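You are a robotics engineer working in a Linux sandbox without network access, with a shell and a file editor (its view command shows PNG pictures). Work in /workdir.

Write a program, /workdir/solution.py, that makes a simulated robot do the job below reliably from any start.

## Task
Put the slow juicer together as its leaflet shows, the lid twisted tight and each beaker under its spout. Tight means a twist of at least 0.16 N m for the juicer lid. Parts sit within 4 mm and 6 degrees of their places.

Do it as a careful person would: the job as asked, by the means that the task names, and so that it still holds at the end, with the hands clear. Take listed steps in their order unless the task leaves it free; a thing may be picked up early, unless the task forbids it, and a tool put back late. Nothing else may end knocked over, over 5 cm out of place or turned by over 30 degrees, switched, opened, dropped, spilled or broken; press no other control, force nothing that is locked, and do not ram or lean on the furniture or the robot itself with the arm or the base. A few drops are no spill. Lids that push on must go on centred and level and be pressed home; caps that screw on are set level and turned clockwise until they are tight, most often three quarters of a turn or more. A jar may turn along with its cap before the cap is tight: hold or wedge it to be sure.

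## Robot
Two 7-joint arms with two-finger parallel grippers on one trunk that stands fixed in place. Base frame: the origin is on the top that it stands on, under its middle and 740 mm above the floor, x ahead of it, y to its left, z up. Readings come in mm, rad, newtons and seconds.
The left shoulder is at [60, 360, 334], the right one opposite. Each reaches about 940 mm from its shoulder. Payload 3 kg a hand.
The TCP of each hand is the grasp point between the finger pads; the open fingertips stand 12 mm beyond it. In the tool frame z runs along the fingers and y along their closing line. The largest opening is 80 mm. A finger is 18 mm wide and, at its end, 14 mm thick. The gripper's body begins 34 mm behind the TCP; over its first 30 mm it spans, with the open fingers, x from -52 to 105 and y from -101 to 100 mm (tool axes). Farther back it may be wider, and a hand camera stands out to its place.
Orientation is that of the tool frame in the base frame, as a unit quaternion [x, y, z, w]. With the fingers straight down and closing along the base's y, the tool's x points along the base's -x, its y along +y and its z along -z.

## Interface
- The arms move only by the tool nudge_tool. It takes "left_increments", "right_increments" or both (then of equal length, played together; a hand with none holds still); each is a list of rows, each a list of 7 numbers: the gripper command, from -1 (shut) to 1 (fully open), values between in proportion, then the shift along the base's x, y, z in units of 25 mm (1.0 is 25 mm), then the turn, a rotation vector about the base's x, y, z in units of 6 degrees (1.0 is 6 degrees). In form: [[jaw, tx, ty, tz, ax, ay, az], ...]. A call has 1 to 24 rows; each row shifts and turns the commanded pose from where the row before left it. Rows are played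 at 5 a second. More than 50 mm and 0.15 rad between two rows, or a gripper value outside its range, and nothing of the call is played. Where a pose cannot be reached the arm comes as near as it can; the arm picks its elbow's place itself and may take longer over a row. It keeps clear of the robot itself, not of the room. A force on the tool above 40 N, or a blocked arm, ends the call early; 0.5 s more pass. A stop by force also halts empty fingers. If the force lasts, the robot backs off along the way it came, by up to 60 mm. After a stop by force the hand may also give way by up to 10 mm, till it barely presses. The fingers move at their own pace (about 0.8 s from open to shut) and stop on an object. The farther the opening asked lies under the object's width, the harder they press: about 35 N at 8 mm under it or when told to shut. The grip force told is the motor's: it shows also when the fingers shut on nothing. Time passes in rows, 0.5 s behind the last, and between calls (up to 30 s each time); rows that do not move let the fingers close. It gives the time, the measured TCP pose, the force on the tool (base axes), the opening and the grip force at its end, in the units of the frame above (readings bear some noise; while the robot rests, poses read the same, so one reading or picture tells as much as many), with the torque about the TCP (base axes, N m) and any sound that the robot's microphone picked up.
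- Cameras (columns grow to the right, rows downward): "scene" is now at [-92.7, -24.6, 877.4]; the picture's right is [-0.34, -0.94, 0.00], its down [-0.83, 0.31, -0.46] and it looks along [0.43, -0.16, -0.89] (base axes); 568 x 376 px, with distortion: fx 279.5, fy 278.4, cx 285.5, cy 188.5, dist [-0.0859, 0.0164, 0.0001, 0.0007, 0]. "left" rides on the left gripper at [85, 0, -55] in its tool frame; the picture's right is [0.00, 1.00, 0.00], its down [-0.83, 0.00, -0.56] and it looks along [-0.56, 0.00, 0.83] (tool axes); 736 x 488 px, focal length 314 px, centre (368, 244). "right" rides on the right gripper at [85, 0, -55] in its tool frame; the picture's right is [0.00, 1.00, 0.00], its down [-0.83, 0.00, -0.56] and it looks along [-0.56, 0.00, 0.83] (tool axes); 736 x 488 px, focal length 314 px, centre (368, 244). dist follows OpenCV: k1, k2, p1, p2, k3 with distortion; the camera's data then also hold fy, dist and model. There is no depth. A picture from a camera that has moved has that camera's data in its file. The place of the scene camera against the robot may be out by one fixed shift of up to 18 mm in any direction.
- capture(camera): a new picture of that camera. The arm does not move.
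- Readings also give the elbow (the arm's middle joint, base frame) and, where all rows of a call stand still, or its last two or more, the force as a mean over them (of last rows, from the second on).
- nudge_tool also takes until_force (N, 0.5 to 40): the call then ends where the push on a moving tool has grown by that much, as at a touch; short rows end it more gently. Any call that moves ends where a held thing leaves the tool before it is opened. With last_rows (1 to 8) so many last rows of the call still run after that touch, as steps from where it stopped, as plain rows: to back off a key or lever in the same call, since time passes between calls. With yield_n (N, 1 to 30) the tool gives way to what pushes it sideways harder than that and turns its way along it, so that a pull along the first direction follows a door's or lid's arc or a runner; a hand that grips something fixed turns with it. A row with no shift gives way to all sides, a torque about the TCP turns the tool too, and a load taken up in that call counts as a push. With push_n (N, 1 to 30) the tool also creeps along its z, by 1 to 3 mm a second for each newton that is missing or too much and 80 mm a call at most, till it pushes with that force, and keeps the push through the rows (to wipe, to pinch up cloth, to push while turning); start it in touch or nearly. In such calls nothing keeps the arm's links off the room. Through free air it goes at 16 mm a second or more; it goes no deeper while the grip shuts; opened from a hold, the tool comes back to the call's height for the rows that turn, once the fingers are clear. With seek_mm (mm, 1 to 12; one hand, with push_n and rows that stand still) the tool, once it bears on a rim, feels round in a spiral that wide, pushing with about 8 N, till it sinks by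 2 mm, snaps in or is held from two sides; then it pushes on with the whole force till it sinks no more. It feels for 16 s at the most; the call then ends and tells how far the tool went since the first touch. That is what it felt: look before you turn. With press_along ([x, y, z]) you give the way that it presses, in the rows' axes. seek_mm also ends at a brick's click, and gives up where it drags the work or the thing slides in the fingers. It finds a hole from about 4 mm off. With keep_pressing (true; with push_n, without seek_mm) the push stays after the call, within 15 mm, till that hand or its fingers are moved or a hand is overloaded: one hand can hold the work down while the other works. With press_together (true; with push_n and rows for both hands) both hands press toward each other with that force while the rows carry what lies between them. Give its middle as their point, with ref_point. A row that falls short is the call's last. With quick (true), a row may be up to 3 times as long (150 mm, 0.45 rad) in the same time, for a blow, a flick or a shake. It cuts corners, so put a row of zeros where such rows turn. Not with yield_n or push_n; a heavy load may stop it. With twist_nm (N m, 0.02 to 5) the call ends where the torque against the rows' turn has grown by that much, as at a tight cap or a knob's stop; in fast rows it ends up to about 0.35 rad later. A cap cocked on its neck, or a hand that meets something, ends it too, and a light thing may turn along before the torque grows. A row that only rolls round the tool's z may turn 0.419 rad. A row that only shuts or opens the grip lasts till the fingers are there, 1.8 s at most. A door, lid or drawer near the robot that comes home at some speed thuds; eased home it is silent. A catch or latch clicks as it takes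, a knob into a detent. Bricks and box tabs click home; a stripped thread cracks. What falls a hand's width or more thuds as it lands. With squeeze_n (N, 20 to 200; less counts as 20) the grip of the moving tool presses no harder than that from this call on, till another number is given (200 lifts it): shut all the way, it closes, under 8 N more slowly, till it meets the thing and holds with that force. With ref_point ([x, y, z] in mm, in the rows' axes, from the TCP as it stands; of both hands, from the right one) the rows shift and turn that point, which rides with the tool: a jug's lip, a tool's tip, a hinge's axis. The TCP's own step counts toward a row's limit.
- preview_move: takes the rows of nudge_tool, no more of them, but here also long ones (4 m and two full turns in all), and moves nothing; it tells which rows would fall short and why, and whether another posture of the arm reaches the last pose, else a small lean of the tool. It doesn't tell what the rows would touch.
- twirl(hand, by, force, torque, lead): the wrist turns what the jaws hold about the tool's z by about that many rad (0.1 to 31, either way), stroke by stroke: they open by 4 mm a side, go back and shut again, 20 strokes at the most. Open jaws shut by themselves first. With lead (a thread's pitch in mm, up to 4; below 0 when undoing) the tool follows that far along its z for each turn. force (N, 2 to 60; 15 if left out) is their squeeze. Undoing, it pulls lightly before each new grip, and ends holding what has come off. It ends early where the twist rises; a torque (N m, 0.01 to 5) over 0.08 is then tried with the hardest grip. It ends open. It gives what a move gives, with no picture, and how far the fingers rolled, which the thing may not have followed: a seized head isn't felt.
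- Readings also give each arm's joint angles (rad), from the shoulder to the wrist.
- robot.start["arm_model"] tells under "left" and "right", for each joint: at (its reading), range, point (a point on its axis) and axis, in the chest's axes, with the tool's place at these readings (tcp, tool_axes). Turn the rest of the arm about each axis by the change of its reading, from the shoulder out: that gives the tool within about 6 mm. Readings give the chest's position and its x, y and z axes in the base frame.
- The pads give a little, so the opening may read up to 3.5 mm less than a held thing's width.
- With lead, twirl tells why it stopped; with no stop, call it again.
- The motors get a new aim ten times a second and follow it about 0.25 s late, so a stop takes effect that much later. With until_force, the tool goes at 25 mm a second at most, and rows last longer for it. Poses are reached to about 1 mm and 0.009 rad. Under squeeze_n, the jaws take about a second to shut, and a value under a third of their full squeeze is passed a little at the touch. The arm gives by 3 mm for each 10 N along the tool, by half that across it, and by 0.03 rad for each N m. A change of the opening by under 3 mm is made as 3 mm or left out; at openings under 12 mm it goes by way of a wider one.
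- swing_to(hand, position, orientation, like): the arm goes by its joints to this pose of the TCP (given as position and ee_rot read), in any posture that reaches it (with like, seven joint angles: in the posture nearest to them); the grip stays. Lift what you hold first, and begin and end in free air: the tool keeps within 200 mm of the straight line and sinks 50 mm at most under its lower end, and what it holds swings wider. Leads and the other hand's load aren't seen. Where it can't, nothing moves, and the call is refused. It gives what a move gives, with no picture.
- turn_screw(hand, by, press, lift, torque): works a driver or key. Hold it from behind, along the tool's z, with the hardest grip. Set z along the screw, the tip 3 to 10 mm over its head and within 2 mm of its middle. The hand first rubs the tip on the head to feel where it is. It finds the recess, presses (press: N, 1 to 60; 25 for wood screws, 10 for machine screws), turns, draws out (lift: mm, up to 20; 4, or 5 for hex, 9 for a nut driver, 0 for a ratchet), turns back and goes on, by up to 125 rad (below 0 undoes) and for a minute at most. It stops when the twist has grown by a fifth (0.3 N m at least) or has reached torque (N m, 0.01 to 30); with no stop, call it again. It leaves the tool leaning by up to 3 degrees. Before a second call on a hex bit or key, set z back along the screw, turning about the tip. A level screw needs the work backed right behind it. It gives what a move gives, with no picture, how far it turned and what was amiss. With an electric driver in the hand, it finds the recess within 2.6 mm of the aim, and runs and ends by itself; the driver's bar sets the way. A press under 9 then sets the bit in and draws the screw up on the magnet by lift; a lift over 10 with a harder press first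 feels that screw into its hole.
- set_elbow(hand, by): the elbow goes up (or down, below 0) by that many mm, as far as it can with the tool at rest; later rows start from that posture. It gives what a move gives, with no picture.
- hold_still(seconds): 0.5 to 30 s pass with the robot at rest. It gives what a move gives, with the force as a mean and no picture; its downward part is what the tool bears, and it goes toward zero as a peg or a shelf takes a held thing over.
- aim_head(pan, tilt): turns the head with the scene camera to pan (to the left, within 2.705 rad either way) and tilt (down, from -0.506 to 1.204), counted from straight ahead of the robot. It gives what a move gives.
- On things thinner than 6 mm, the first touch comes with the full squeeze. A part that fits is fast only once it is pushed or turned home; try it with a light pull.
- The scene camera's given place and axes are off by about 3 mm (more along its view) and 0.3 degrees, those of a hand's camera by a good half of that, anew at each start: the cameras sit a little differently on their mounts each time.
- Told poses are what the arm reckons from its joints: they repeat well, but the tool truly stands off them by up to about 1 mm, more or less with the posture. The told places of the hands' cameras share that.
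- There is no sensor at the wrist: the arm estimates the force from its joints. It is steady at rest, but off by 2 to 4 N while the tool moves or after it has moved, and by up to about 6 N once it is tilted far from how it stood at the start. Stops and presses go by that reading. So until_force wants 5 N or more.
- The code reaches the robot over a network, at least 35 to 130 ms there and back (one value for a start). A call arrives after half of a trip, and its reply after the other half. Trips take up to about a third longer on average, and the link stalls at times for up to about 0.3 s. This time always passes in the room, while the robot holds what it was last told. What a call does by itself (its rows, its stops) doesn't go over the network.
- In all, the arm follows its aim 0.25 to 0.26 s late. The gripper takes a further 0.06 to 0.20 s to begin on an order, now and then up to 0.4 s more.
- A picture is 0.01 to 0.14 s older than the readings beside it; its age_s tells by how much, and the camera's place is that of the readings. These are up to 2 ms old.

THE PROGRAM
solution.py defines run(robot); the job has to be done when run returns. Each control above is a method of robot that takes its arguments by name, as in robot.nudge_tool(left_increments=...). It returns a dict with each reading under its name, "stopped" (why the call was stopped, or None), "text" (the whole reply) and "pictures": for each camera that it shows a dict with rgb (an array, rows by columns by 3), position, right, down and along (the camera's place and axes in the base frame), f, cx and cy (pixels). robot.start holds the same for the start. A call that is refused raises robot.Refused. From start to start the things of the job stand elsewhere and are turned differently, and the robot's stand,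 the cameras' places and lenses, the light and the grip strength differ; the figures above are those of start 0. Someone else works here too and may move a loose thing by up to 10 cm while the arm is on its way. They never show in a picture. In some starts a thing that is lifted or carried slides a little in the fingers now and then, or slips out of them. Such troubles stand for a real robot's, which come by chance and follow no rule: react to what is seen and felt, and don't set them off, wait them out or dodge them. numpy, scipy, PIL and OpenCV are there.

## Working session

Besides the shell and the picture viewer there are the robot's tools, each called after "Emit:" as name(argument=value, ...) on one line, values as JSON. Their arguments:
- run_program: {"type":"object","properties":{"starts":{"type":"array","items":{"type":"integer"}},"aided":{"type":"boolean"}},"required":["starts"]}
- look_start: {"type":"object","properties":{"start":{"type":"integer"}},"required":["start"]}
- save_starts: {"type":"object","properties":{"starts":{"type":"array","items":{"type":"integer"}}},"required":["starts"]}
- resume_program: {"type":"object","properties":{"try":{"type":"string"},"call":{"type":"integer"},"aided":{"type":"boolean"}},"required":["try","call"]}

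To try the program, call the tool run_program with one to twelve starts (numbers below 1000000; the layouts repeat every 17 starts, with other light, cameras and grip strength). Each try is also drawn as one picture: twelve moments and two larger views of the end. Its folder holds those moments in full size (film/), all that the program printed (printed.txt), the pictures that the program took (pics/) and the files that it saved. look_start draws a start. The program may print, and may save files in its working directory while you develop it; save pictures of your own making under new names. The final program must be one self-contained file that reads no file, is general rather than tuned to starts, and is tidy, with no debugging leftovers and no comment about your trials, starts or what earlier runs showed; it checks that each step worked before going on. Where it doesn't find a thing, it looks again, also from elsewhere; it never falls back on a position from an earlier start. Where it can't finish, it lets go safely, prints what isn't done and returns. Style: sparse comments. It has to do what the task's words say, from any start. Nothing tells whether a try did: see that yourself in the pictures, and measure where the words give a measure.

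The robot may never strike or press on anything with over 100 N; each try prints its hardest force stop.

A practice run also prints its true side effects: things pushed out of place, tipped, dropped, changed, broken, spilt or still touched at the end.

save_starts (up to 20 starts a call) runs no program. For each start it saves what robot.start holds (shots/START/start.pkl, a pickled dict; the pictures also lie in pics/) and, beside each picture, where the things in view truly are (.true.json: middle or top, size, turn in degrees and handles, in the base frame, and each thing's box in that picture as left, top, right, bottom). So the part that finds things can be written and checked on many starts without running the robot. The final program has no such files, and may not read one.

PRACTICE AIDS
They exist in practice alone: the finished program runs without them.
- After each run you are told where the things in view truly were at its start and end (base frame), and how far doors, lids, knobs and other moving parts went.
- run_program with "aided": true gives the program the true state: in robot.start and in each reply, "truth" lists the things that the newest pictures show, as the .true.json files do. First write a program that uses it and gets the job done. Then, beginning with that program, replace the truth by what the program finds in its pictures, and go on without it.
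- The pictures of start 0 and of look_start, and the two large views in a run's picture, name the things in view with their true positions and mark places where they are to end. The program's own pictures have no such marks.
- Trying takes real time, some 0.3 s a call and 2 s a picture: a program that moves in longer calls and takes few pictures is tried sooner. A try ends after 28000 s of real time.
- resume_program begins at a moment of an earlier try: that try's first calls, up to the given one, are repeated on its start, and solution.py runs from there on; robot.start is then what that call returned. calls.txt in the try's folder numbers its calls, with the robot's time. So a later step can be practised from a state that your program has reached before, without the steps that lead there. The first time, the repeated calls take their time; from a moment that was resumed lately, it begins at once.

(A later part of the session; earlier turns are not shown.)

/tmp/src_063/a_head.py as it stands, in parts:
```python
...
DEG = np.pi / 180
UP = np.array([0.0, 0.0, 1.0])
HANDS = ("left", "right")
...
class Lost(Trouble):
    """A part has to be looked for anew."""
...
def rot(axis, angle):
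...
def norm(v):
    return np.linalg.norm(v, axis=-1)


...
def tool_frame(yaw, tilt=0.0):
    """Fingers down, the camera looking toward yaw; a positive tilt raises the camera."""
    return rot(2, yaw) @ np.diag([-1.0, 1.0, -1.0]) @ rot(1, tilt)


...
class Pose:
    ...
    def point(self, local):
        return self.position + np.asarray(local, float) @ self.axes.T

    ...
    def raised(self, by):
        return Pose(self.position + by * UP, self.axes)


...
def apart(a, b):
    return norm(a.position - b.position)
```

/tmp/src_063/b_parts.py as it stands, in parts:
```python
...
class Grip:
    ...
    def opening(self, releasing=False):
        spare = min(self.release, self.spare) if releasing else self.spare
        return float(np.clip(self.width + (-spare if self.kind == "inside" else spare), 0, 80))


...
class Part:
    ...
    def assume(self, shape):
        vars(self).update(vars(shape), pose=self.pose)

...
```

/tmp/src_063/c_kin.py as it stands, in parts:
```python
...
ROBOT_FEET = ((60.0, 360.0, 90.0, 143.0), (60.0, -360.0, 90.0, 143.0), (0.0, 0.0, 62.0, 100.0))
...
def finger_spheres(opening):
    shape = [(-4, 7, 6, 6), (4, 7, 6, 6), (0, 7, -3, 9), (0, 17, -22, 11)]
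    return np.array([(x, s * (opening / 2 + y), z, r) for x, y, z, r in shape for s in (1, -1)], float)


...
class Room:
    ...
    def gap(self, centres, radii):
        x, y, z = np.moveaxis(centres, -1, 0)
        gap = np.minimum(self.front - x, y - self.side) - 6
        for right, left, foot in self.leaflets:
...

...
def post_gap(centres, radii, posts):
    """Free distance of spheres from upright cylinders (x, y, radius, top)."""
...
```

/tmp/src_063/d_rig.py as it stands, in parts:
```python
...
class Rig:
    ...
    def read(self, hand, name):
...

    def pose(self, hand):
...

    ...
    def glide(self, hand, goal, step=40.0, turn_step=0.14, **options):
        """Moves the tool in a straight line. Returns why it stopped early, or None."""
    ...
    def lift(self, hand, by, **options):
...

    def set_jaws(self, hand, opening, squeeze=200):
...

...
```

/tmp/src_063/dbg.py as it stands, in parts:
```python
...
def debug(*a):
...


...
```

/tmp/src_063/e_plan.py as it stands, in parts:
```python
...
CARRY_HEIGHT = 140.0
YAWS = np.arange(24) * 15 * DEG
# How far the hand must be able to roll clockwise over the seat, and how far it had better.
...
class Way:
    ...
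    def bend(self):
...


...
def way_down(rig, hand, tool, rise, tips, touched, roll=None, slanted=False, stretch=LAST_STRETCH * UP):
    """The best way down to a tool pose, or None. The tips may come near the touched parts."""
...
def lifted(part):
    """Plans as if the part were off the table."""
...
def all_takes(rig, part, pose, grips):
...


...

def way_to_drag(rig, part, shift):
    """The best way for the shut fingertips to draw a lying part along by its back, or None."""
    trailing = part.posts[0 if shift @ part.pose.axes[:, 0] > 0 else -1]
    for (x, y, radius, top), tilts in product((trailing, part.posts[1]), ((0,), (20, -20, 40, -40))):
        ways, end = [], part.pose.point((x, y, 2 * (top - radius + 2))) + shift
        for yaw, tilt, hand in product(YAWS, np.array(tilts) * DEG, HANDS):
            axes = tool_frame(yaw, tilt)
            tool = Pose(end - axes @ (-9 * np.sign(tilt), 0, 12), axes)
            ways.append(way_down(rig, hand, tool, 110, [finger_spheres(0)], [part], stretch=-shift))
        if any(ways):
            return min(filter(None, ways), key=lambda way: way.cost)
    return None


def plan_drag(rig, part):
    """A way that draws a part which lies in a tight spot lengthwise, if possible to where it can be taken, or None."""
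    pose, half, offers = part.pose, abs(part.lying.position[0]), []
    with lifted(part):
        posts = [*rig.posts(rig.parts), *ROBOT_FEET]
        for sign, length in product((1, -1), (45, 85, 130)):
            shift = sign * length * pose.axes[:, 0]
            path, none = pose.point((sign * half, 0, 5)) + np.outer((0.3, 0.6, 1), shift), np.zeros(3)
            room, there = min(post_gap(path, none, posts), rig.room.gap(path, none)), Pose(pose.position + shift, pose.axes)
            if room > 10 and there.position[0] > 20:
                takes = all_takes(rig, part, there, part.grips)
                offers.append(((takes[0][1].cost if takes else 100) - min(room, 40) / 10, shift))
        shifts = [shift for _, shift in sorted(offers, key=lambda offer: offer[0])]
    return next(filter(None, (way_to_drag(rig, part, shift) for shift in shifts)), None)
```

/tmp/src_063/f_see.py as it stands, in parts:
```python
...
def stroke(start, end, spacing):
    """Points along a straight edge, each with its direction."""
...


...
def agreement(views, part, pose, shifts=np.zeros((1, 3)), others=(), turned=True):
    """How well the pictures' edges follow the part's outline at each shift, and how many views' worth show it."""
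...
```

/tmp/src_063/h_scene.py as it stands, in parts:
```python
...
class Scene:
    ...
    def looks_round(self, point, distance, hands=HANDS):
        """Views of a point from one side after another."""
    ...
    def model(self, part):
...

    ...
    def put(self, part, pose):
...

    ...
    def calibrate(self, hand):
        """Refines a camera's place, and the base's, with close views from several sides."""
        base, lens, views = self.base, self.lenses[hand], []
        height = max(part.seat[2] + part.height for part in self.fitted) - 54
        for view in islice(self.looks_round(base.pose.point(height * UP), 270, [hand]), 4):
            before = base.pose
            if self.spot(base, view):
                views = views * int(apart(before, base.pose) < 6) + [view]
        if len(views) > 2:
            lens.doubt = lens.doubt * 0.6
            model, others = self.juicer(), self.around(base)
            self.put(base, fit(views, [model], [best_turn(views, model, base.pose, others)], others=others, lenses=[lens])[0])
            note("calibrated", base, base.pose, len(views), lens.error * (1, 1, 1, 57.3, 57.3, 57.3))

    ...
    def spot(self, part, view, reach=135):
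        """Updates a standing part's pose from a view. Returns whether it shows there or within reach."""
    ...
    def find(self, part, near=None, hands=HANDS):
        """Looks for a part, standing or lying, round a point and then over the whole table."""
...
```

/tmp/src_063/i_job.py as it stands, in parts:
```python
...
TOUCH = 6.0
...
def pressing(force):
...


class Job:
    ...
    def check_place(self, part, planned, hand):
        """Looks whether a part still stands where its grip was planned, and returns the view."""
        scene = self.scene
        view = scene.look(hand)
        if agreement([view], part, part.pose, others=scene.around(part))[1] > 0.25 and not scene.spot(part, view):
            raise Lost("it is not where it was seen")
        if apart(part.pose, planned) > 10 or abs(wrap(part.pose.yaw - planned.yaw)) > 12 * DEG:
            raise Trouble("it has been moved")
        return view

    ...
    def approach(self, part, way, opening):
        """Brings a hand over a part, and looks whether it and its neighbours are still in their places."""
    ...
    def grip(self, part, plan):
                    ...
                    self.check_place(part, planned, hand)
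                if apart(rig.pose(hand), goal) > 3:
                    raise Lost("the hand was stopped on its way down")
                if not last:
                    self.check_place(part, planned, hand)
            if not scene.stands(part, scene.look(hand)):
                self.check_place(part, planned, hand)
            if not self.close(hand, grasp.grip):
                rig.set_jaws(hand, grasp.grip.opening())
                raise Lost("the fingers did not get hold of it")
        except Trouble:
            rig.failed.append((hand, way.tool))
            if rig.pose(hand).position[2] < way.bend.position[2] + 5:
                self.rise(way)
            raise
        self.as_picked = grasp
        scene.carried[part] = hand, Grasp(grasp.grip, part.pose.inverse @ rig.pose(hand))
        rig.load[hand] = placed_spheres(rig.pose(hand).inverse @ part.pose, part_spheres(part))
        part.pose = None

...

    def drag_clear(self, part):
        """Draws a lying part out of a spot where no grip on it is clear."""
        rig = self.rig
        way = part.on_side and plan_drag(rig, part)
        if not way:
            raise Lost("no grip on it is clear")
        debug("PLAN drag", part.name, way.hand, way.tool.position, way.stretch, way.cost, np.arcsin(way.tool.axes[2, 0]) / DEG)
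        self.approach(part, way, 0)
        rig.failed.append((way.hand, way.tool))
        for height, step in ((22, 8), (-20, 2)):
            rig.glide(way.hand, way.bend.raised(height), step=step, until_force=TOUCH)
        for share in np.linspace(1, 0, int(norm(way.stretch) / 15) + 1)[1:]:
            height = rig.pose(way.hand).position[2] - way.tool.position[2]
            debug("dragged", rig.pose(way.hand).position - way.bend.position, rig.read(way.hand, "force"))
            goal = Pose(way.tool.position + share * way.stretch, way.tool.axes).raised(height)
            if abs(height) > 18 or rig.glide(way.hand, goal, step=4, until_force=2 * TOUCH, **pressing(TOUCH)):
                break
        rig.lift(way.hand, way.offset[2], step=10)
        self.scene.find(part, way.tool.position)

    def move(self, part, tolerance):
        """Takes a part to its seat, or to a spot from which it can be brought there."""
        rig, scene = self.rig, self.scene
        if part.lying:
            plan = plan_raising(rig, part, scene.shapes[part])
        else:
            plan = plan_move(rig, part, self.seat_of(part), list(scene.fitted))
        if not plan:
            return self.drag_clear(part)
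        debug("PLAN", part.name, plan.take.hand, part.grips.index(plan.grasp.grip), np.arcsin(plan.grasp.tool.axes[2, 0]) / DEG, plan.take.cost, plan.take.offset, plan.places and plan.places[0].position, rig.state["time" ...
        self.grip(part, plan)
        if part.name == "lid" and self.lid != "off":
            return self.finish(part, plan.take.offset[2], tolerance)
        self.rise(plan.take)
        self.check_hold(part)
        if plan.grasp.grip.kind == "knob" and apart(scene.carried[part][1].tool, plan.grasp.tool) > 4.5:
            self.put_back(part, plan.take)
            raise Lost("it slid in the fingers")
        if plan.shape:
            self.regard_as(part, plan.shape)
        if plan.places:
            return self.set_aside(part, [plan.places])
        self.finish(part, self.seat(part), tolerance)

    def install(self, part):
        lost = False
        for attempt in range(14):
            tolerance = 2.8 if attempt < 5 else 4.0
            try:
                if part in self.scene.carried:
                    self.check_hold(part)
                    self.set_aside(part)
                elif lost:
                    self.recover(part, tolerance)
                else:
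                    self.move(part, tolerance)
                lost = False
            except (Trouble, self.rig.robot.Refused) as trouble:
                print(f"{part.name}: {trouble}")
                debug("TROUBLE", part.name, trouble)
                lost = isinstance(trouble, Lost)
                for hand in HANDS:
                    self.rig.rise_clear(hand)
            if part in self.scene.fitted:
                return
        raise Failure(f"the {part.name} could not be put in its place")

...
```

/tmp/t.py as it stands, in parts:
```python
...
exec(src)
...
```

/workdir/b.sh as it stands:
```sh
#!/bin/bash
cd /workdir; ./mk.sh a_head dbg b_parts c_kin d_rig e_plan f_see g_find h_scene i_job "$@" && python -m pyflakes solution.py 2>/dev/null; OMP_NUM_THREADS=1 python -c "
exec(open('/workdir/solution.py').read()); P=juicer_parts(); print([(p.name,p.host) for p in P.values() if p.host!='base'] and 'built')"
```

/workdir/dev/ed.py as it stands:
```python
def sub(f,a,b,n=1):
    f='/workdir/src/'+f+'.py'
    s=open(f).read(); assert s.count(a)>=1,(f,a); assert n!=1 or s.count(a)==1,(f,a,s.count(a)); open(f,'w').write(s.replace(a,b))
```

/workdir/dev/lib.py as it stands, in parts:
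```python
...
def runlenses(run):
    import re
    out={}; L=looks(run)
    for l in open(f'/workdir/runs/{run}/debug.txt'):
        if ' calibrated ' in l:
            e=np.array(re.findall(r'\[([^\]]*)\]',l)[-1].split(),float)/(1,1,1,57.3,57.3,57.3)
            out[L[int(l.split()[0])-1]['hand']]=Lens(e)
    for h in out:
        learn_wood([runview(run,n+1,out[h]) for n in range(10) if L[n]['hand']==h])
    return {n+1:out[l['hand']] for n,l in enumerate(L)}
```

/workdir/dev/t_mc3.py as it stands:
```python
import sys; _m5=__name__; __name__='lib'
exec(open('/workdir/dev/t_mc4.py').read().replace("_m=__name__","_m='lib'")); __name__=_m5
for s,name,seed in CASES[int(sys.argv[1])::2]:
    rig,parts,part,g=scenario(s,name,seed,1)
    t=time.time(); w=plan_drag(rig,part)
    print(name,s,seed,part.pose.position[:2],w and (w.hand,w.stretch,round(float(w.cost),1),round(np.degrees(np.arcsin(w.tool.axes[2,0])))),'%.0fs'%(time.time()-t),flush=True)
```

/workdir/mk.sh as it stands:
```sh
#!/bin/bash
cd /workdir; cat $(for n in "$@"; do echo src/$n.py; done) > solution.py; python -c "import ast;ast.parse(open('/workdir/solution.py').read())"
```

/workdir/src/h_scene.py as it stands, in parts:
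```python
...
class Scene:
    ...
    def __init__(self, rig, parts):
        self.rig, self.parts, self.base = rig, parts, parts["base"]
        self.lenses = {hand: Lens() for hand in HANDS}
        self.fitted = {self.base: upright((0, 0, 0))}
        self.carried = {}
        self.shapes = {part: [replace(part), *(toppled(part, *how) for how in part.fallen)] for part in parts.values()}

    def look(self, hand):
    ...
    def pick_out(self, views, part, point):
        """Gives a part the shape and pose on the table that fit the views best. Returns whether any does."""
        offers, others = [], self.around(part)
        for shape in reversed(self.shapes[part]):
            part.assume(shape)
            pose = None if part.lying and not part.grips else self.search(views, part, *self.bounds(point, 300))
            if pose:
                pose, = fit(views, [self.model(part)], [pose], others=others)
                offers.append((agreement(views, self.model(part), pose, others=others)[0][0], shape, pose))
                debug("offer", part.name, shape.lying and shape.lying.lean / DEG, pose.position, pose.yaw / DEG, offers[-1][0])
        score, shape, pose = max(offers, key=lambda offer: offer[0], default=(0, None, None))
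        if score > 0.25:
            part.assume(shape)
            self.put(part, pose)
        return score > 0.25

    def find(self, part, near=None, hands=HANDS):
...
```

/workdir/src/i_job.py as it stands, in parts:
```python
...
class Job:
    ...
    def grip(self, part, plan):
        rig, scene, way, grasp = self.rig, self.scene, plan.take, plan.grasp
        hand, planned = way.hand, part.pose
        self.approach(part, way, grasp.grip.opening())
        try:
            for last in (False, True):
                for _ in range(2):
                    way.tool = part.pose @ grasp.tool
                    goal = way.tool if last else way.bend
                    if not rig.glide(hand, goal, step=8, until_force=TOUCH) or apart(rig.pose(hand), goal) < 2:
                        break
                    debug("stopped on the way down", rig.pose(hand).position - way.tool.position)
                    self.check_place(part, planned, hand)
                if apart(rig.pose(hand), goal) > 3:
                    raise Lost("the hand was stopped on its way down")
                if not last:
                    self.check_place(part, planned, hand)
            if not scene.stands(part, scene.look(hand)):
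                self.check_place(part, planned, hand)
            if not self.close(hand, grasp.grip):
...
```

View /tmp/show.png

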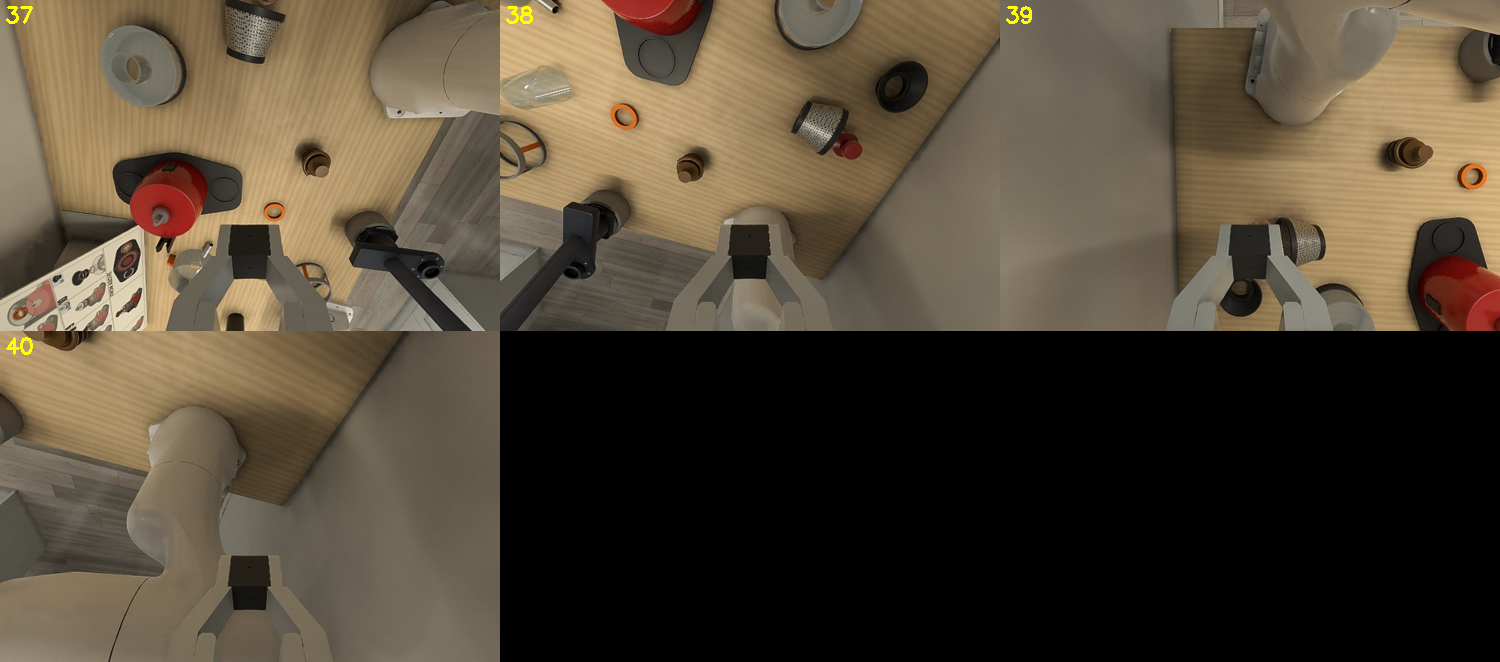

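```bash
cd /workdir && export OMP_NUM_THREADS=1 && cat > /tmp/e.py <<'EOF'
exec(open('/workdir/dev/ed.py').read())
sub('h_scene','''        for view in islice(self.looks_round(base.pose.point(height * UP), 270, [hand]), 4):
            before = base.pose
            if self.spot(base, view):
                views = views * int(apart(before, base.pose) < 6) + [view]
''','''        for _ in range(2):
            for view in islice(self.looks_round(base.pose.point(height * UP), 270, [hand]), 4 - len(views)):
                before = base.pose
                if self.spot(base, view):
                    views = views + [view] if apart(before, base.pose) < 6 else [view]
''')
EOF
python /tmp/e.py; sed -i "s/^    for h in out:/    for h in HANDS: out.setdefault(h,Lens())\n    for h in out:/" dev/lib.py; python /tmp/t.py
```

```text
063_start55 juice (60, 61) [677.0, -173.0, 28.0] -166.0 89
     offer juice 180.0 [ 476.5 -207.4    0. ] 0.0 0.27 (array([0.3]), np.float64(0.3828125)) [0.0, 0.32]Traceback (most recent call last):
  File "/tmp/t.py", line 6, in <module>
    trial('063_start55','juice',(60,61))
    ~~~~~^^^^^^^^^^^^^^^^^^^^^^^^^^^^^^^
  File "<string>", line 19, in trial
  File "<string>", line 210, in pick_out
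  File "<string>", line 210, in <genexpr>
  File "<string>", line 20, in overlay
    return umr_minimum(a, axis, None, out, keepdims, initial, where)
ValueError: zero-size array to reduction operation minimum which has no identity
```

View /tmp/show.png

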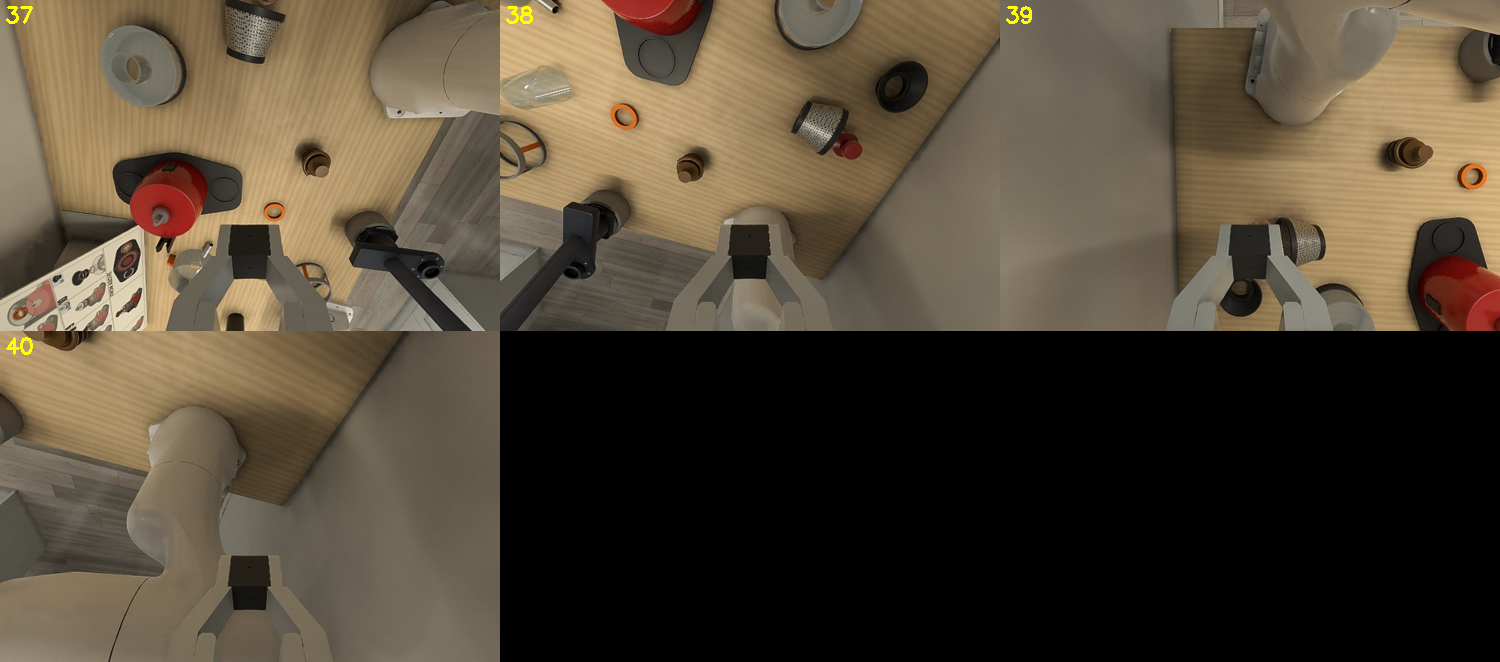

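```bash
cd /workdir && export OMP_NUM_THREADS=1 && cat > /tmp/e.py <<'EOF'
exec(open('/workdir/dev/ed.py').read())
sub('h_scene','''        self.carried = {}
''','''        self.carried = {}
        self.missed = {part: [] for part in parts.values()}
''')
sub('h_scene','''                offers.append((agreement(views, self.model(part), pose, others=others)[0][0], shape, pose))
''','''                (score,), share = agreement(views, self.model(part), pose, others=others)
                misses = sum(apart(pose, missed) < 25 for missed in self.missed[part])
                offers.append((score * min(share / 1.2, 1) - 0.08 * misses, shape, pose))
''')
sub('h_scene','''        if score > 0.25:
            part.assume(shape)
            self.put(part, pose)
        return score > 0.25
''','''        if score > 0.23:
            part.assume(shape)
            self.put(part, pose)
        return score > 0.23
''')
sub('i_job','''            raise Lost("it is not where it was seen")
''','''            scene.missed[part].append(planned)
            raise Lost("it is not where it was seen")
''')
sub('i_job','''                rig.set_jaws(hand, grasp.grip.opening())
                raise Lost("the fingers did not get hold of it")
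''','''                rig.set_jaws(hand, grasp.grip.opening())
                scene.missed[part].append(planned)
                raise Lost("the fingers did not get hold of it")
''')
sub('i_job','range(14)','range(24)')
s=open('/workdir/src/e_plan.py').read()
s=s[:s.index('def way_to_drag')]+'''def way_to_drag(rig, part, shift):
    """The best way for the shut fingertips to go along over a lying part's back, or None."""
    trailing = part.posts[1 - round(shift @ part.pose.axes[:, 0] / norm(shift))]
    for (x, y, radius, top), tilts in product(dict.fromkeys((trailing, part.posts[1])), ((0,), (20, -20, 40, -40))):
        ways, end = [], part.pose.point((x, y, 2 * (top - radius + 2))) + shift
        for yaw, tilt, hand in product(YAWS, np.array(tilts) * DEG, HANDS):
            axes = tool_frame(yaw, tilt)
            tool = Pose(end - axes @ (-9 * np.sign(tilt), 0, 12), axes)
            ways.append(way_down(rig, hand, tool, 110, [finger_spheres(0)], [part], stretch=-shift))
        if any(ways):
            return min(filter(None, ways), key=lambda way: way.cost)
    return None


def plan_drag(rig, part):
    """A way that slides or rolls a lying part out of a tight spot, if possible to where it can be taken, or None."""
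    pose, offers = part.pose, []
    body = pose.point([(x * part.lying.position[0], y, 5) for x in (-1, 0, 1) for y in (-10, 10)])
    with lifted(part):
        posts, none = [*rig.posts(rig.parts), *ROBOT_FEET], np.zeros(1)
        for quarter, length in product(range(4), (45, 85, 130)):
            shift = length * rot(2, quarter * np.pi / 2) @ pose.axes[:, 0]
            path = np.vstack([body + share * shift for share in (0.4, 0.8, 1.2)])
            room, there = min(post_gap(path, none, posts), rig.room.gap(path, none)), Pose(pose.position + shift, pose.axes)
            if room > 0 and there.position[0] > 20:
                worth = min(len(all_takes(rig, part, there, part.grips)), 10) + min(room, 30) / 20
                offers.append((worth - length / (50 if quarter % 2 else 200), shift))
    ways = (way_to_drag(rig, part, shift) for _, shift in sorted(offers, key=lambda offer: -offer[0]))
    return next(filter(None, ways), None)
'''
open('/workdir/src/e_plan.py','w').write(s)
s=open('/workdir/src/i_job.py').read()
a,b=s.index('    def drag_clear'),s.index('    def move(')
s=s[:a]+'''    def stroke(self, way, start, end):
        """Draws the fingertips over a part's back, between two distances along a way. Returns whether they bore on it."""
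        rig, hand = self.rig, way.hand

        def at(distance, height):
            return Pose(way.bend.position - distance * way.stretch / norm(way.stretch), way.tool.axes).raised(height)

        rig.glide(hand, at(start, 22), step=8, until_force=TOUCH)
        rig.glide(hand, at(start, -20), step=2, until_force=TOUCH)
        for distance in np.linspace(start, end, int((end - start) / 13) + 1)[1:]:
            height = rig.pose(hand).position[2] - way.tool.position[2]
            debug("dragged", rig.pose(way.hand).position - way.bend.position, rig.read(way.hand, "force"))
            if abs(height) > 18 or rig.glide(hand, at(distance, height), step=4, until_force=2 * TOUCH, **pressing(TOUCH)):
                return False
        rig.lift(hand, 22 - height, step=8)
        return True

    def drag_clear(self, part):
        """Slides or rolls a lying part out of a spot where no grip on it is clear."""
        way = part.on_side and plan_drag(self.rig, part)
        if not way:
            raise Lost("no grip on it is clear")
        debug("PLAN drag", part.name, way.hand, way.tool.position, way.stretch, way.cost, np.arcsin(way.tool.axes[2, 0]) / DEG)
        length = norm(way.stretch)
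        lengthwise = abs(way.stretch @ part.pose.axes[:, 0]) > length / 2
        self.approach(part, way, 0)
        self.rig.failed.append((way.hand, way.tool))
        # A part that rolls goes half as far as the fingertips.
        for start, end in [(0, length)] if lengthwise else [(done - 7, done + 21) for done in np.arange(0, length - 7, 14)]:
            if not self.stroke(way, start, end):
                break
        self.rig.lift(way.hand, way.offset[2] - 22, step=10)
        self.scene.find(part, way.tool.position)

'''+s[b:]
open('/workdir/src/i_job.py','w').write(s)
EOF
python /tmp/e.py && cat >> src/x_drag.py <<'EOF'


def plan_drag(rig, part):
    pose = part.pose
    with lifted(part):
        posts = [*rig.posts(rig.parts), *ROBOT_FEET]
    def room(shift):
        path = np.array([pose.position + s * shift + (0, 0, 5) for s in (0.4, 0.8, 1.2)])
        return min(post_gap(path, np.zeros(1), posts), rig.room.gap(path, np.zeros(1)))
    shifts = sorted((s * 85 * pose.axes[:, 1] for s in (1, -1)), key=room, reverse=True)
    return next(filter(None, (way_to_drag(rig, part, s) for s in shifts)), None)
EOF
sed -i "s/WANT = .*/WANT = ('juice', 'sieve', 'auger', 'pusher')/" src/x_drag.py; ./b.sh x_drag; (python dev/t_mc3.py 0 > /tmp/o0 2>&1 &  python dev/t_mc3.py 1 > /tmp/o1 2>&1; wait); sort /tmp/o0 /tmp/o1 | grep -c None;  sort /tmp/o0 /tmp/o1 | grep None; sort /tmp/o0 /tmp/o1 | awk '{print $NF}' | tr '\n' ' '
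```

```text
built
4
auger 0 0 [ 280. -233.] None 11s
auger 11 0 [ 163. -264.] None 7s
pulp 13 0 [ 34. -79.] None 4s
sieve 13 2 [ 256. -317.] None 10s
11s 7s 5s 9s 6s 2s 2s 2s 4s 2s 2s 4s 4s 3s 4s 0s 1s 4s 3s 2s 1s 4s 4s 7s 4s 1s 3s 4s 5s 7s 4s 2s 2s 2s 1s 10s 2s 2s 2s 
```

Emit:
run_program(starts=[2,5], aided=true)

```text
start 2: the program ran to its end; ended at 908 s after 555 calls; force stops 0; side effects: none; picture: runs/064_start2/film.png
truly, at the start (base frame, mm): juicer base middle [459.0, -40.0, 67.0], turned 6.0 degrees; juice beaker middle [415.0, 419.0, 38.0], turned -35.0 degrees; foam strainer middle [373.0, 517.0, 12.0], turned -100.0 degrees; pulp beaker middle [263.0, 415.0, 40.0], turned 73.0 degrees; shaft seal middle [233.0, -9.0, 5.0], turned -20.0 degrees; wiper cage middle [95.0, 192.0, 29.0], turned 27.0 degrees; pusher middle [336.0, -419.0, 41.0], turned 116.0 degrees; sieve cone middle [229.0, -293.0, 35.0], turned -88.0 degrees; auger middle [185.0, -159.0, 37.0], turned 167.0 degrees; juicing bowl middle [413.0, 199.0, 25.0], turned -111.0 degrees; hopper middle [458.0, -464.0, 18.0], turned -12.0 degrees; juicer lid middle [517.0, -274.0, 46.0], turned 125.0 degrees; juicer leaflet middle [636.0, 285.0, 133.0], turned -90.0 degrees
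truly, at the end (base frame, mm): juicer base middle [459.0, -40.0, 67.0], turned 6.0 degrees; juice beaker middle [323.0, -255.0, 28.0], turned -109.0 degrees; foam strainer middle [373.0, 517.0, 12.0], turned -100.0 degrees; pulp beaker middle [263.0, 415.0, 40.0], turned 73.0 degrees; shaft seal middle [233.0, -11.0, 5.0], turned -19.0 degrees; wiper cage middle [95.0, 192.0, 29.0], turned 27.0 degrees; pusher middle [304.0, 89.0, 22.0], turned 153.0 degrees; sieve cone middle [554.0, -183.0, 39.0], turned 51.0 degrees; auger middle [195.0, 66.0, 26.0], turned 157.0 degrees; juicing bowl middle [413.0, 199.0, 25.0], turned -111.0 degrees; hopper middle [458.0, -464.0, 18.0], turned -12.0 degrees; juicer lid middle [517.0, -275.0, 46.0], turned 125.0 degrees
juice: toppled by the harness
sieve: toppled by the harness
auger: toppled by the harness
pusher: toppled by the harness

start 5: the program ran to its end; ended at 939 s after 533 calls; force stops 0; side effects: none; picture: runs/064_start5/film.png
truly, at the start (base frame, mm): juicer base middle [209.0, 66.0, 67.0], turned 92.0 degrees; juice beaker middle [445.0, 549.0, 38.0], turned 173.0 degrees; foam strainer middle [443.0, 188.0, 12.0], turned 83.0 degrees; pulp beaker middle [256.0, 574.0, 40.0], turned 10.0 degrees; shaft seal middle [527.0, -16.0, 5.0], turned 169.0 degrees; wiper cage middle [220.0, 322.0, 29.0], turned -96.0 degrees; pusher middle [518.0, -246.0, 41.0], turned -9.0 degrees; sieve cone middle [334.0, -194.0, 35.0], turned -108.0 degrees; auger middle [625.0, 29.0, 37.0], turned 108.0 degrees; juicing bowl middle [432.0, 367.0, 25.0], turned -86.0 degrees; hopper middle [356.0, -384.0, 18.0], turned -98.0 degrees; juicer lid middle [402.0, 54.0, 46.0], turned -170.0 degrees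; juicer leaflet middle [624.0, 312.0, 133.0], turned -90.0 degrees
truly, at the end (base frame, mm): juicer base middle [209.0, 66.0, 67.0], turned 92.0 degrees; juice beaker middle [413.0, -127.0, 28.0], turned 97.0 degrees; foam strainer middle [443.0, 188.0, 12.0], turned 83.0 degrees; pulp beaker middle [256.0, 574.0, 40.0], turned 10.0 degrees; shaft seal middle [527.0, -16.0, 5.0], turned 169.0 degrees; wiper cage middle [220.0, 322.0, 29.0], turned -96.0 degrees; pusher middle [546.0, -188.0, 22.0], turned -29.0 degrees; sieve cone middle [263.0, -351.0, 38.0], turned 20.0 degrees; auger middle [711.0, -99.0, 25.0], turned -68.0 degrees; juicing bowl middle [432.0, 367.0, 25.0], turned -86.0 degrees; hopper middle [356.0, -384.0, 18.0], turned -98.0 degrees; juicer lid middle [402.0, 54.0, 46.0], turned -170.0 degrees
juice: toppled by the harness
sieve: toppled by the harness
auger: toppled by the harness
pusher: toppled by the harness
```

```bash
cd /workdir && for s in 2 5; do echo == $s; grep -E "TOPPLED|PLAN drag|dragged|DRAGGED|TROUBLE|STOP|FAILED|^stop|^was|refus|swing" runs/064_start$s/debug.txt | cut -c1-160 | sed -E 's/^dragged \[ *[-0-9.]+ +[-0-9.]+ +([-0-9.]+) *\].*/h\1/' | tr '\n' '|' | sed 's/|PLAN/\nPLAN/g; s/|TOPP/\nTOPP/g'; echo; done
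```

```text
== 2
TOPPLED juice 21 70 [([345.0, -203.0, 29.0], 88)]|TROUBLE juice toppled by the harness
PLAN drag juice left [ 323.6 -286.4   69.1] [20.8 82.4 -0. ] 1.14 0.0|h1.2|h1.2|h0.4|h1.4|h0.1|h1.2|h0.3|h0.6|h-0.2|h0.8|h-0.4|h0.7|DRAGGED juice [ 344.4 -203.9   -0. ] [ -29.1 -138.9   -0. ] 8.72
PLAN drag juice left [ 323.3 -258.2   69.1] [ -8.  -84.6   0. ] 1.62 0.0|h0.3|h1.4|h1.3|h1.2|h0.8|h1.4|h0.5|h1.1|h0.1|h1.1|h0.5|h1.1|DRAGGED juice [ 315.3 -342.8   -0. ] [ 6.9 87.2  0. ] -3.58
TOPPLED sieve 32 55 [([552.0, -170.0, 39.0], 77)]|TROUBLE sieve toppled by the harness
PLAN drag sieve right [ 600.8 -100.5   89.7] [-48.9 -69.5  -0. ] 0.69 0.0|h8.9|h7.1|h-5.8|DRAGGED sieve [ 551.9 -170.    -0. ] [19.9 33.6  0. ] -6.61
PLAN drag sieve right [628.4 -73.1  89.7] [-56.6 -63.4  -0. ] 0.76 0.0|h11.1|h11.6|h11.2|h11.7|h-23.9|DRAGGED sieve [ 571.8 -136.5   -0. ] [-18.9 -46.3  -0. ] 19.48
TOPPLED auger 43 70 [([254.0, 50.0, 26.0], 83)]|TROUBLE auger toppled by the harness
PLAN drag auger right [170.1  67.7  64. ] [ 83.2 -17.6  -0. ] 0.86 0.0|h1.7|h3.|h1.9|DRAGGED auger [253.3  50.1  -0. ] [-9.6  1.6 -0. ] -3.3
PLAN drag auger right [161.7  74.1  64. ] [ 82.  -22.3   0. ] 0.89 0.0|h1.7|h2.7|h1.7|h1.3|h1.8|h1.2|h2.2|h3.2|h2.8|h2.3|h1.8|h2.9|DRAGGED auger [243.7  51.8  -0. ] [-49.3  14.7   0. ] -2.25
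TOPPLED pusher 54 70 [([301.0, 70.0, 23.0], 83)]|TROUBLE pusher toppled by the harness
PLAN drag pusher left [382.4  48.6  56.2] [-82.3  21.3  -0. ] 2.36 0.0|h2.4|h2.3|h2.2|h2.3|h2.1|h2.4|h2.1|h2.3|h2.3|h2.3|h2.2|h2.5|DRAGGED pusher [300.1  70.   -0. ] [87.6 -1.9  0. ] 13.97
PLAN drag pusher left [302.8  68.9  56.2] [85.  -0.8  0. ] 1.9 0.0|h2.4|h2.3|h2.3|h2.4|h2.4|h2.3|h2.4|h2.3|h2.3|h2.3|h0.8|h2.3|DRAGGED pusher [387.8  68.1  -0. ] [-84.8  21.   -0. ] -12.78|
== 5
TOPPLED juice 21 70 [([427.0, -125.0, 28.0], 89)]|TROUBLE juice toppled by the harness
PLAN drag juice right [ 446.1 -207.9   69.1] [-19.8  82.7  -0. ] 0.49 0.0|h0.1|h1.|h0.|h0.9|h-0.1|h0.9|h-0.3|h0.4|h-0.4|h0.5|h-0.6|h0.5|DRAGGED juice [ 426.2 -125.3    0. ] [ 11.8 -86.6  -0. ] 1.98
PLAN drag juice right [ 415.4 -129.9   69.1] [ 22.7 -81.9  -0. ] 0.56 0.0|h-0.2|h0.9|h-0.1|h0.9|h-0.2|h0.9|h-0.3|h0.9|h0.|h1.|h-0.4|h1.|DRAGGED juice [ 438.1 -211.9    0. ] [-25.1  83.5  -0. ] -2.98
TOPPLED sieve 32 45 [([342.0, -214.0, 39.0], 77)]|TROUBLE sieve toppled by the harness
PLAN drag sieve left [ 318.5 -295.5   89.7] [22.3 82.  -0. ] 1.13 0.0|h6.9|h6.7|h5.5|h6.6|h-22.3|DRAGGED sieve [ 340.8 -213.5   -0. ] [-22.4 -66.3  -0. ] -16.12
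PLAN drag sieve left [ 274.2 -352.4   89.7] [44.2 72.6 -0. ] 1.22 0.0|h10.4|h7.5|h7.2|h6.4|h-4.|h-8.2|h-19.9|DRAGGED sieve [ 318.3 -279.8   -0. ] [-55.7 -71.6   0. ] -25.12|STOP nudge_tool {'until_force': 10} [[-1.0, 0.0, 0.0, -0.5552021346305865, 0.6481481482152662, -1.1226255233855216, 3.9939918982924004e-10]] stopped in row 1 (r
TOPPLED auger 44 70 [([622.0, 18.0, 26.0], 83)]|TROUBLE auger toppled by the harness
PLAN drag auger right [666.6 -54.4  67. ] [-46.5  71.1  -0. ] 1.52 -40.0|h0.|h0.7|h-0.6|h0.1|h-1.1|h-0.4|h-2.|h-1.4|h-2.9|h-1.8|h-3.|h-2.4|DRAGGED auger [620.8  17.2  -0. ] [ 59.5 -66.9  -0. ] -7.17
PLAN drag auger right [ 716.8 -126.1   67. ] [-37.3  76.4  -0. ] 2.45 -40.0|h0.|h0.9|h-0.8|h0.2|h-1.|h0.1|h-1.4|h-0.7|h-1.3|DRAGGED auger [680.3 -49.7  -0. ] [ 29.5 -49.3  -0. ] -0.35
TOPPLED pusher 55 70 [([559.0, -171.0, 23.0], 83)]|TROUBLE pusher toppled by the harness
PLAN drag pusher right [ 633.1 -214.2   56.2] [-73.9  42.1   0. ] 0.67 0.0|h2.3|h2.1|h2.4|h2.2|h2.2|h2.2|h2.4|h2.4|h2.3|h2.1|h2.1|h2.2|DRAGGED pusher [ 559.3 -172.2    0. ] [ 63.9 -58.1  -0. ] -12.4
PLAN drag pusher right [ 560.1 -173.3   56.2] [ 63.1 -57.    0. ] 0.64 0.0|h2.2|h2.2|h2.1|h2.2|h2.1|h2.2|h2.4|h2.2|h2.|h2.5|h2.1|h2.1|DRAGGED pusher [ 623.2 -230.2   -0. ] [-76.8  40.7   0. ] 12.59|
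```

```bash
cd /workdir && export OMP_NUM_THREADS=1 && cat > /tmp/e.py <<'EOF'
exec(open('/workdir/dev/ed.py').read())
sub('i_job','''        self.rig.lift(way.hand, way.offset[2] - 22, step=10)
''','''        self.rig.lift(way.hand, way.tool.position[2] + way.offset[2] - self.rig.pose(way.hand).position[2], step=10)
''')
EOF
python /tmp/e.py; ./b.sh; grep -n -E " 4(3[89]|4[0-9])\.[0-9]" runs/063_start55/calls.txt | cut -c1-150 | head
```

```text
built
281:281 438.8 s nudge_tool
282:282 438.9 s capture
283:283 440.4 s swing_to
284:284 441.8 s swing_to
285:285 441.9 s capture
286:286 443.5 s swing_to
287:287 445.0 s swing_to
288:288 445.1 s capture
```

Emit:
resume_program(try="063_start55", call=284, aided=true)

```text
start 55: the program ran to its end; ended at 1810 s after 623 calls; force stops 0; side effects: none; picture: runs/065_start55/film.png
truly, at the start (base frame, mm): juicer base middle [409.0, -72.0, 67.0], turned -97.0 degrees; juice beaker middle [462.0, 340.0, 38.0], turned 77.0 degrees; foam strainer middle [310.0, 442.0, 12.0], turned 172.0 degrees; pulp beaker middle [378.0, 330.0, 40.0], turned -90.0 degrees; shaft seal middle [272.0, 352.0, 5.0], turned -11.0 degrees; wiper cage middle [187.0, 203.0, 29.0], turned 67.0 degrees; pusher middle [302.0, -318.0, 41.0], turned 175.0 degrees; sieve cone middle [216.0, -100.0, 35.0], turned 64.0 degrees; auger middle [301.0, -399.0, 37.0], turned -106.0 degrees; juicing bowl middle [393.0, 207.0, 25.0], turned 176.0 degrees; hopper middle [474.0, -546.0, 18.0], turned -109.0 degrees; juicer lid middle [430.0, -332.0, 46.0], turned 106.0 degrees; juicer leaflet middle [636.0, 185.0, 133.0], turned -90.0 degrees
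truly, at the end (base frame, mm): juicer base middle [453.0, -102.0, 67.0], turned -93.0 degrees; juice beaker middle [675.0, -5.0, 31.0], turned -18.0 degrees; foam strainer middle [310.0, 442.0, 12.0], turned 172.0 degrees; pulp beaker middle [378.0, 330.0, 40.0], turned -90.0 degrees; shaft seal middle [272.0, 352.0, 5.0], turned -11.0 degrees; wiper cage middle [187.0, 203.0, 29.0], turned 67.0 degrees; pusher middle [302.0, -318.0, 41.0], turned 175.0 degrees; sieve cone middle [216.0, -100.0, 35.0], turned 64.0 degrees; auger middle [301.0, -399.0, 37.0], turned -106.0 degrees; juicing bowl middle [390.0, 206.0, 25.0], turned 176.0 degrees; hopper middle [474.0, -546.0, 18.0], turned -109.0 degrees; juicer lid middle [430.0, -332.0, 46.0], turned 106.0 degrees
juice: it is not where it was seen
juice: it slipped out of the fingers
juice: the right arm stopped in row 3 (right hand): the held thing left the tool; the commanded pose is now the measured one
juice: it slipped out of the fingers
juice: no grip on it is clear
juice: no grip on it is clear
juice: it has been moved
juice: it has been moved
juice: it is not where it was seen
juice: it is not where it was seen
juice: the arm found no way to it
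juice: it is not where it was seen
stopped: the juice is nowhere to be seen
not in place: juice, pulp, strainer, bowl, seal, cage, sieve, auger, lid, hopper, pusher
```

```bash
cd /workdir && d=$(ls -d runs/065*); grep -v -E " stays | stands | survey |^posture|^dragged| hold | spot " $d/debug.txt | cut -c1-170 | head -50
```

```text
offer juice 88.0 [ -71.9 -603.8   -0. ] -90.0 0.29
  12 found juice err [-766.9 -347.8    9. ] yaw 76.0 tilt 88 True
  16 calibrated base err [-0.4 -0.2  0. ] yaw -0.05 4 [ 0.5 -1.7  2.8 -0.  -0.2  0. ]
  20 calibrated base err [-0.2 -0.2  0. ] yaw -0.05 4 [-0.5 -3.1  2.3 -0.1  0.   0. ]
PLAN juice right 1 40.11 3.69 [ -9.5  30.1 140. ] [300.  52.   0.] 564.6
refused right [ 0.1 -0.4  0.1  2.2  0.3  1.3  1.2] [-0.  -1.  -0.1  2.   0.4  1.8  1. ] [ 274.6 -338.5  704.2]
refused right [-1.4 -0.9 -0.7  2.2  0.8  2.  -0.1] [-1.3 -0.9 -1.2  2.1  1.1  1.6 -0.1] [-265.  -607.7  659.8]
TROUBLE juice it is not where it was seen
offer juice 88.0 [ -71.3 -603.8   -0. ] -90.36 0.21
offer juice 88.0 [217.9  15.9   0. ] 175.98 0.16
offer juice 88.0 [-24.2 300.    0. ] -7.71 0.22
offer juice 88.0 [ 695.  -257.9   -0. ] -76.1 0.41
  38 found juice err [ 0.  -1.9  9. ] yaw 89.9 tilt 88 True
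PLAN drag juice right [ 650.5 -268.5   72. ] [43.7 10.8  0. ] 1.48 -40.0
offer juice 180.0 [ 470.8 -221.2   -0. ] -0.0 0.26
offer juice 88.0 [ 654.  -269.4    0. ] -79.39 0.44
  41 found juice err [ 1.  -0.4 10. ] yaw -85.39 tilt 89 True
PLAN juice right 1 21.18 2.53 [-14.6  14.4 140. ] [300.  52.   0.] 856.0
closed across 56 56.4 22.6
STOP nudge_tool {} [[-1.0, -0.11640647194225857, 0.11492549373353018, 0.32068935775928153, 0.0, 0.0, 0.0]] stopped in row 4 (right hand): the held thing left the tool; th
SLIP juice 0.0 26.7 [ 638.3 -256.8  139.7] ('truly', array([ 48.8, 217.2, -16. ]), -61.0)
TROUBLE juice it slipped out of the fingers
offer juice 88.0 [ 662.7 -265.3    0. ] -78.52 0.46
  47 found juice err [ 0.7 -1.3  9. ] yaw 75.48 tilt 88 True
PLAN juice right 1 21.18 4.15 [-14.8  14.1 140. ] [300.  52.   0.] 886.0
closed across 56 56.1 22.3
STOP nudge_tool {} [[-1.0, -0.06544329595556822, 0.22937962480540858, 0.11203225705908722, 0.33553737838515674, -0.07431752182877269, -0.5081666188207327]] stopped in row
TROUBLE juice the right arm stopped in row 3 (right hand): the held thing left the tool; the commanded pose is now the measured one
SLIP juice 38.8 0.2 [ 634.2 -188.2  161.9] ('truly', array([-210.5,  217.6,  -14. ]), 77.0)
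TROUBLE juice it slipped out of the fingers
offer juice 88.0 [ -71.9 -603.6   -0. ] -90.02 0.22
offer juice 88.0 [-27.5 300.4  -0. ] -9.02 0.24
  63 found juice err [-702.5  305.4    7. ] yaw 8.98 tilt 87 True
TROUBLE juice no grip on it is clear
refused right [-0.4 -0.8  0.2  1.3 -0.   1.9  0.5] [ 0.7 -1.5  0.4  1.3 -0.4  2.2  0.3] [-223.6 -461.5  786. ]
offer juice 88.0 [ 79.4 473.5  -0. ] -175.7 0.34
  65 found juice err [-595.6  478.5    7. ] yaw -157.7 tilt 87 True
TROUBLE juice no grip on it is clear
offer juice 88.0 [ -71.8 -603.6   -0. ] -90.19 0.22
offer juice 88.0 [212.    7.4  -0. ] 175.98 0.16
offer juice 88.0 [243.2 294.6   0. ] 64.6 0.25
  76 found juice err [-431.8  299.6    7. ] yaw 82.6 tilt 87 True
PLAN juice right 0 -0.08 4.57 [ 11.2  -5.3 140. ] [300.  52.   0.] 1200.7
MOVED juice [243.2 294.6   0. ] [370.7 442.1  -0. ] 0.33
TROUBLE juice it has been moved
PLAN juice left 0 34.33 1.11 [ 27.4   6.9 140. ] [300.  52.   0.] 1216.4
MOVED juice [370.3 442.1  -0. ] [323.4 492.   -0. ] 0.28
TROUBLE juice it has been moved
PLAN juice left 0 34.33 1.63 [ 27.6   5.9 140. ] [300.  52.   0.] 1229.0
TROUBLE juice it is not where it was seen
```

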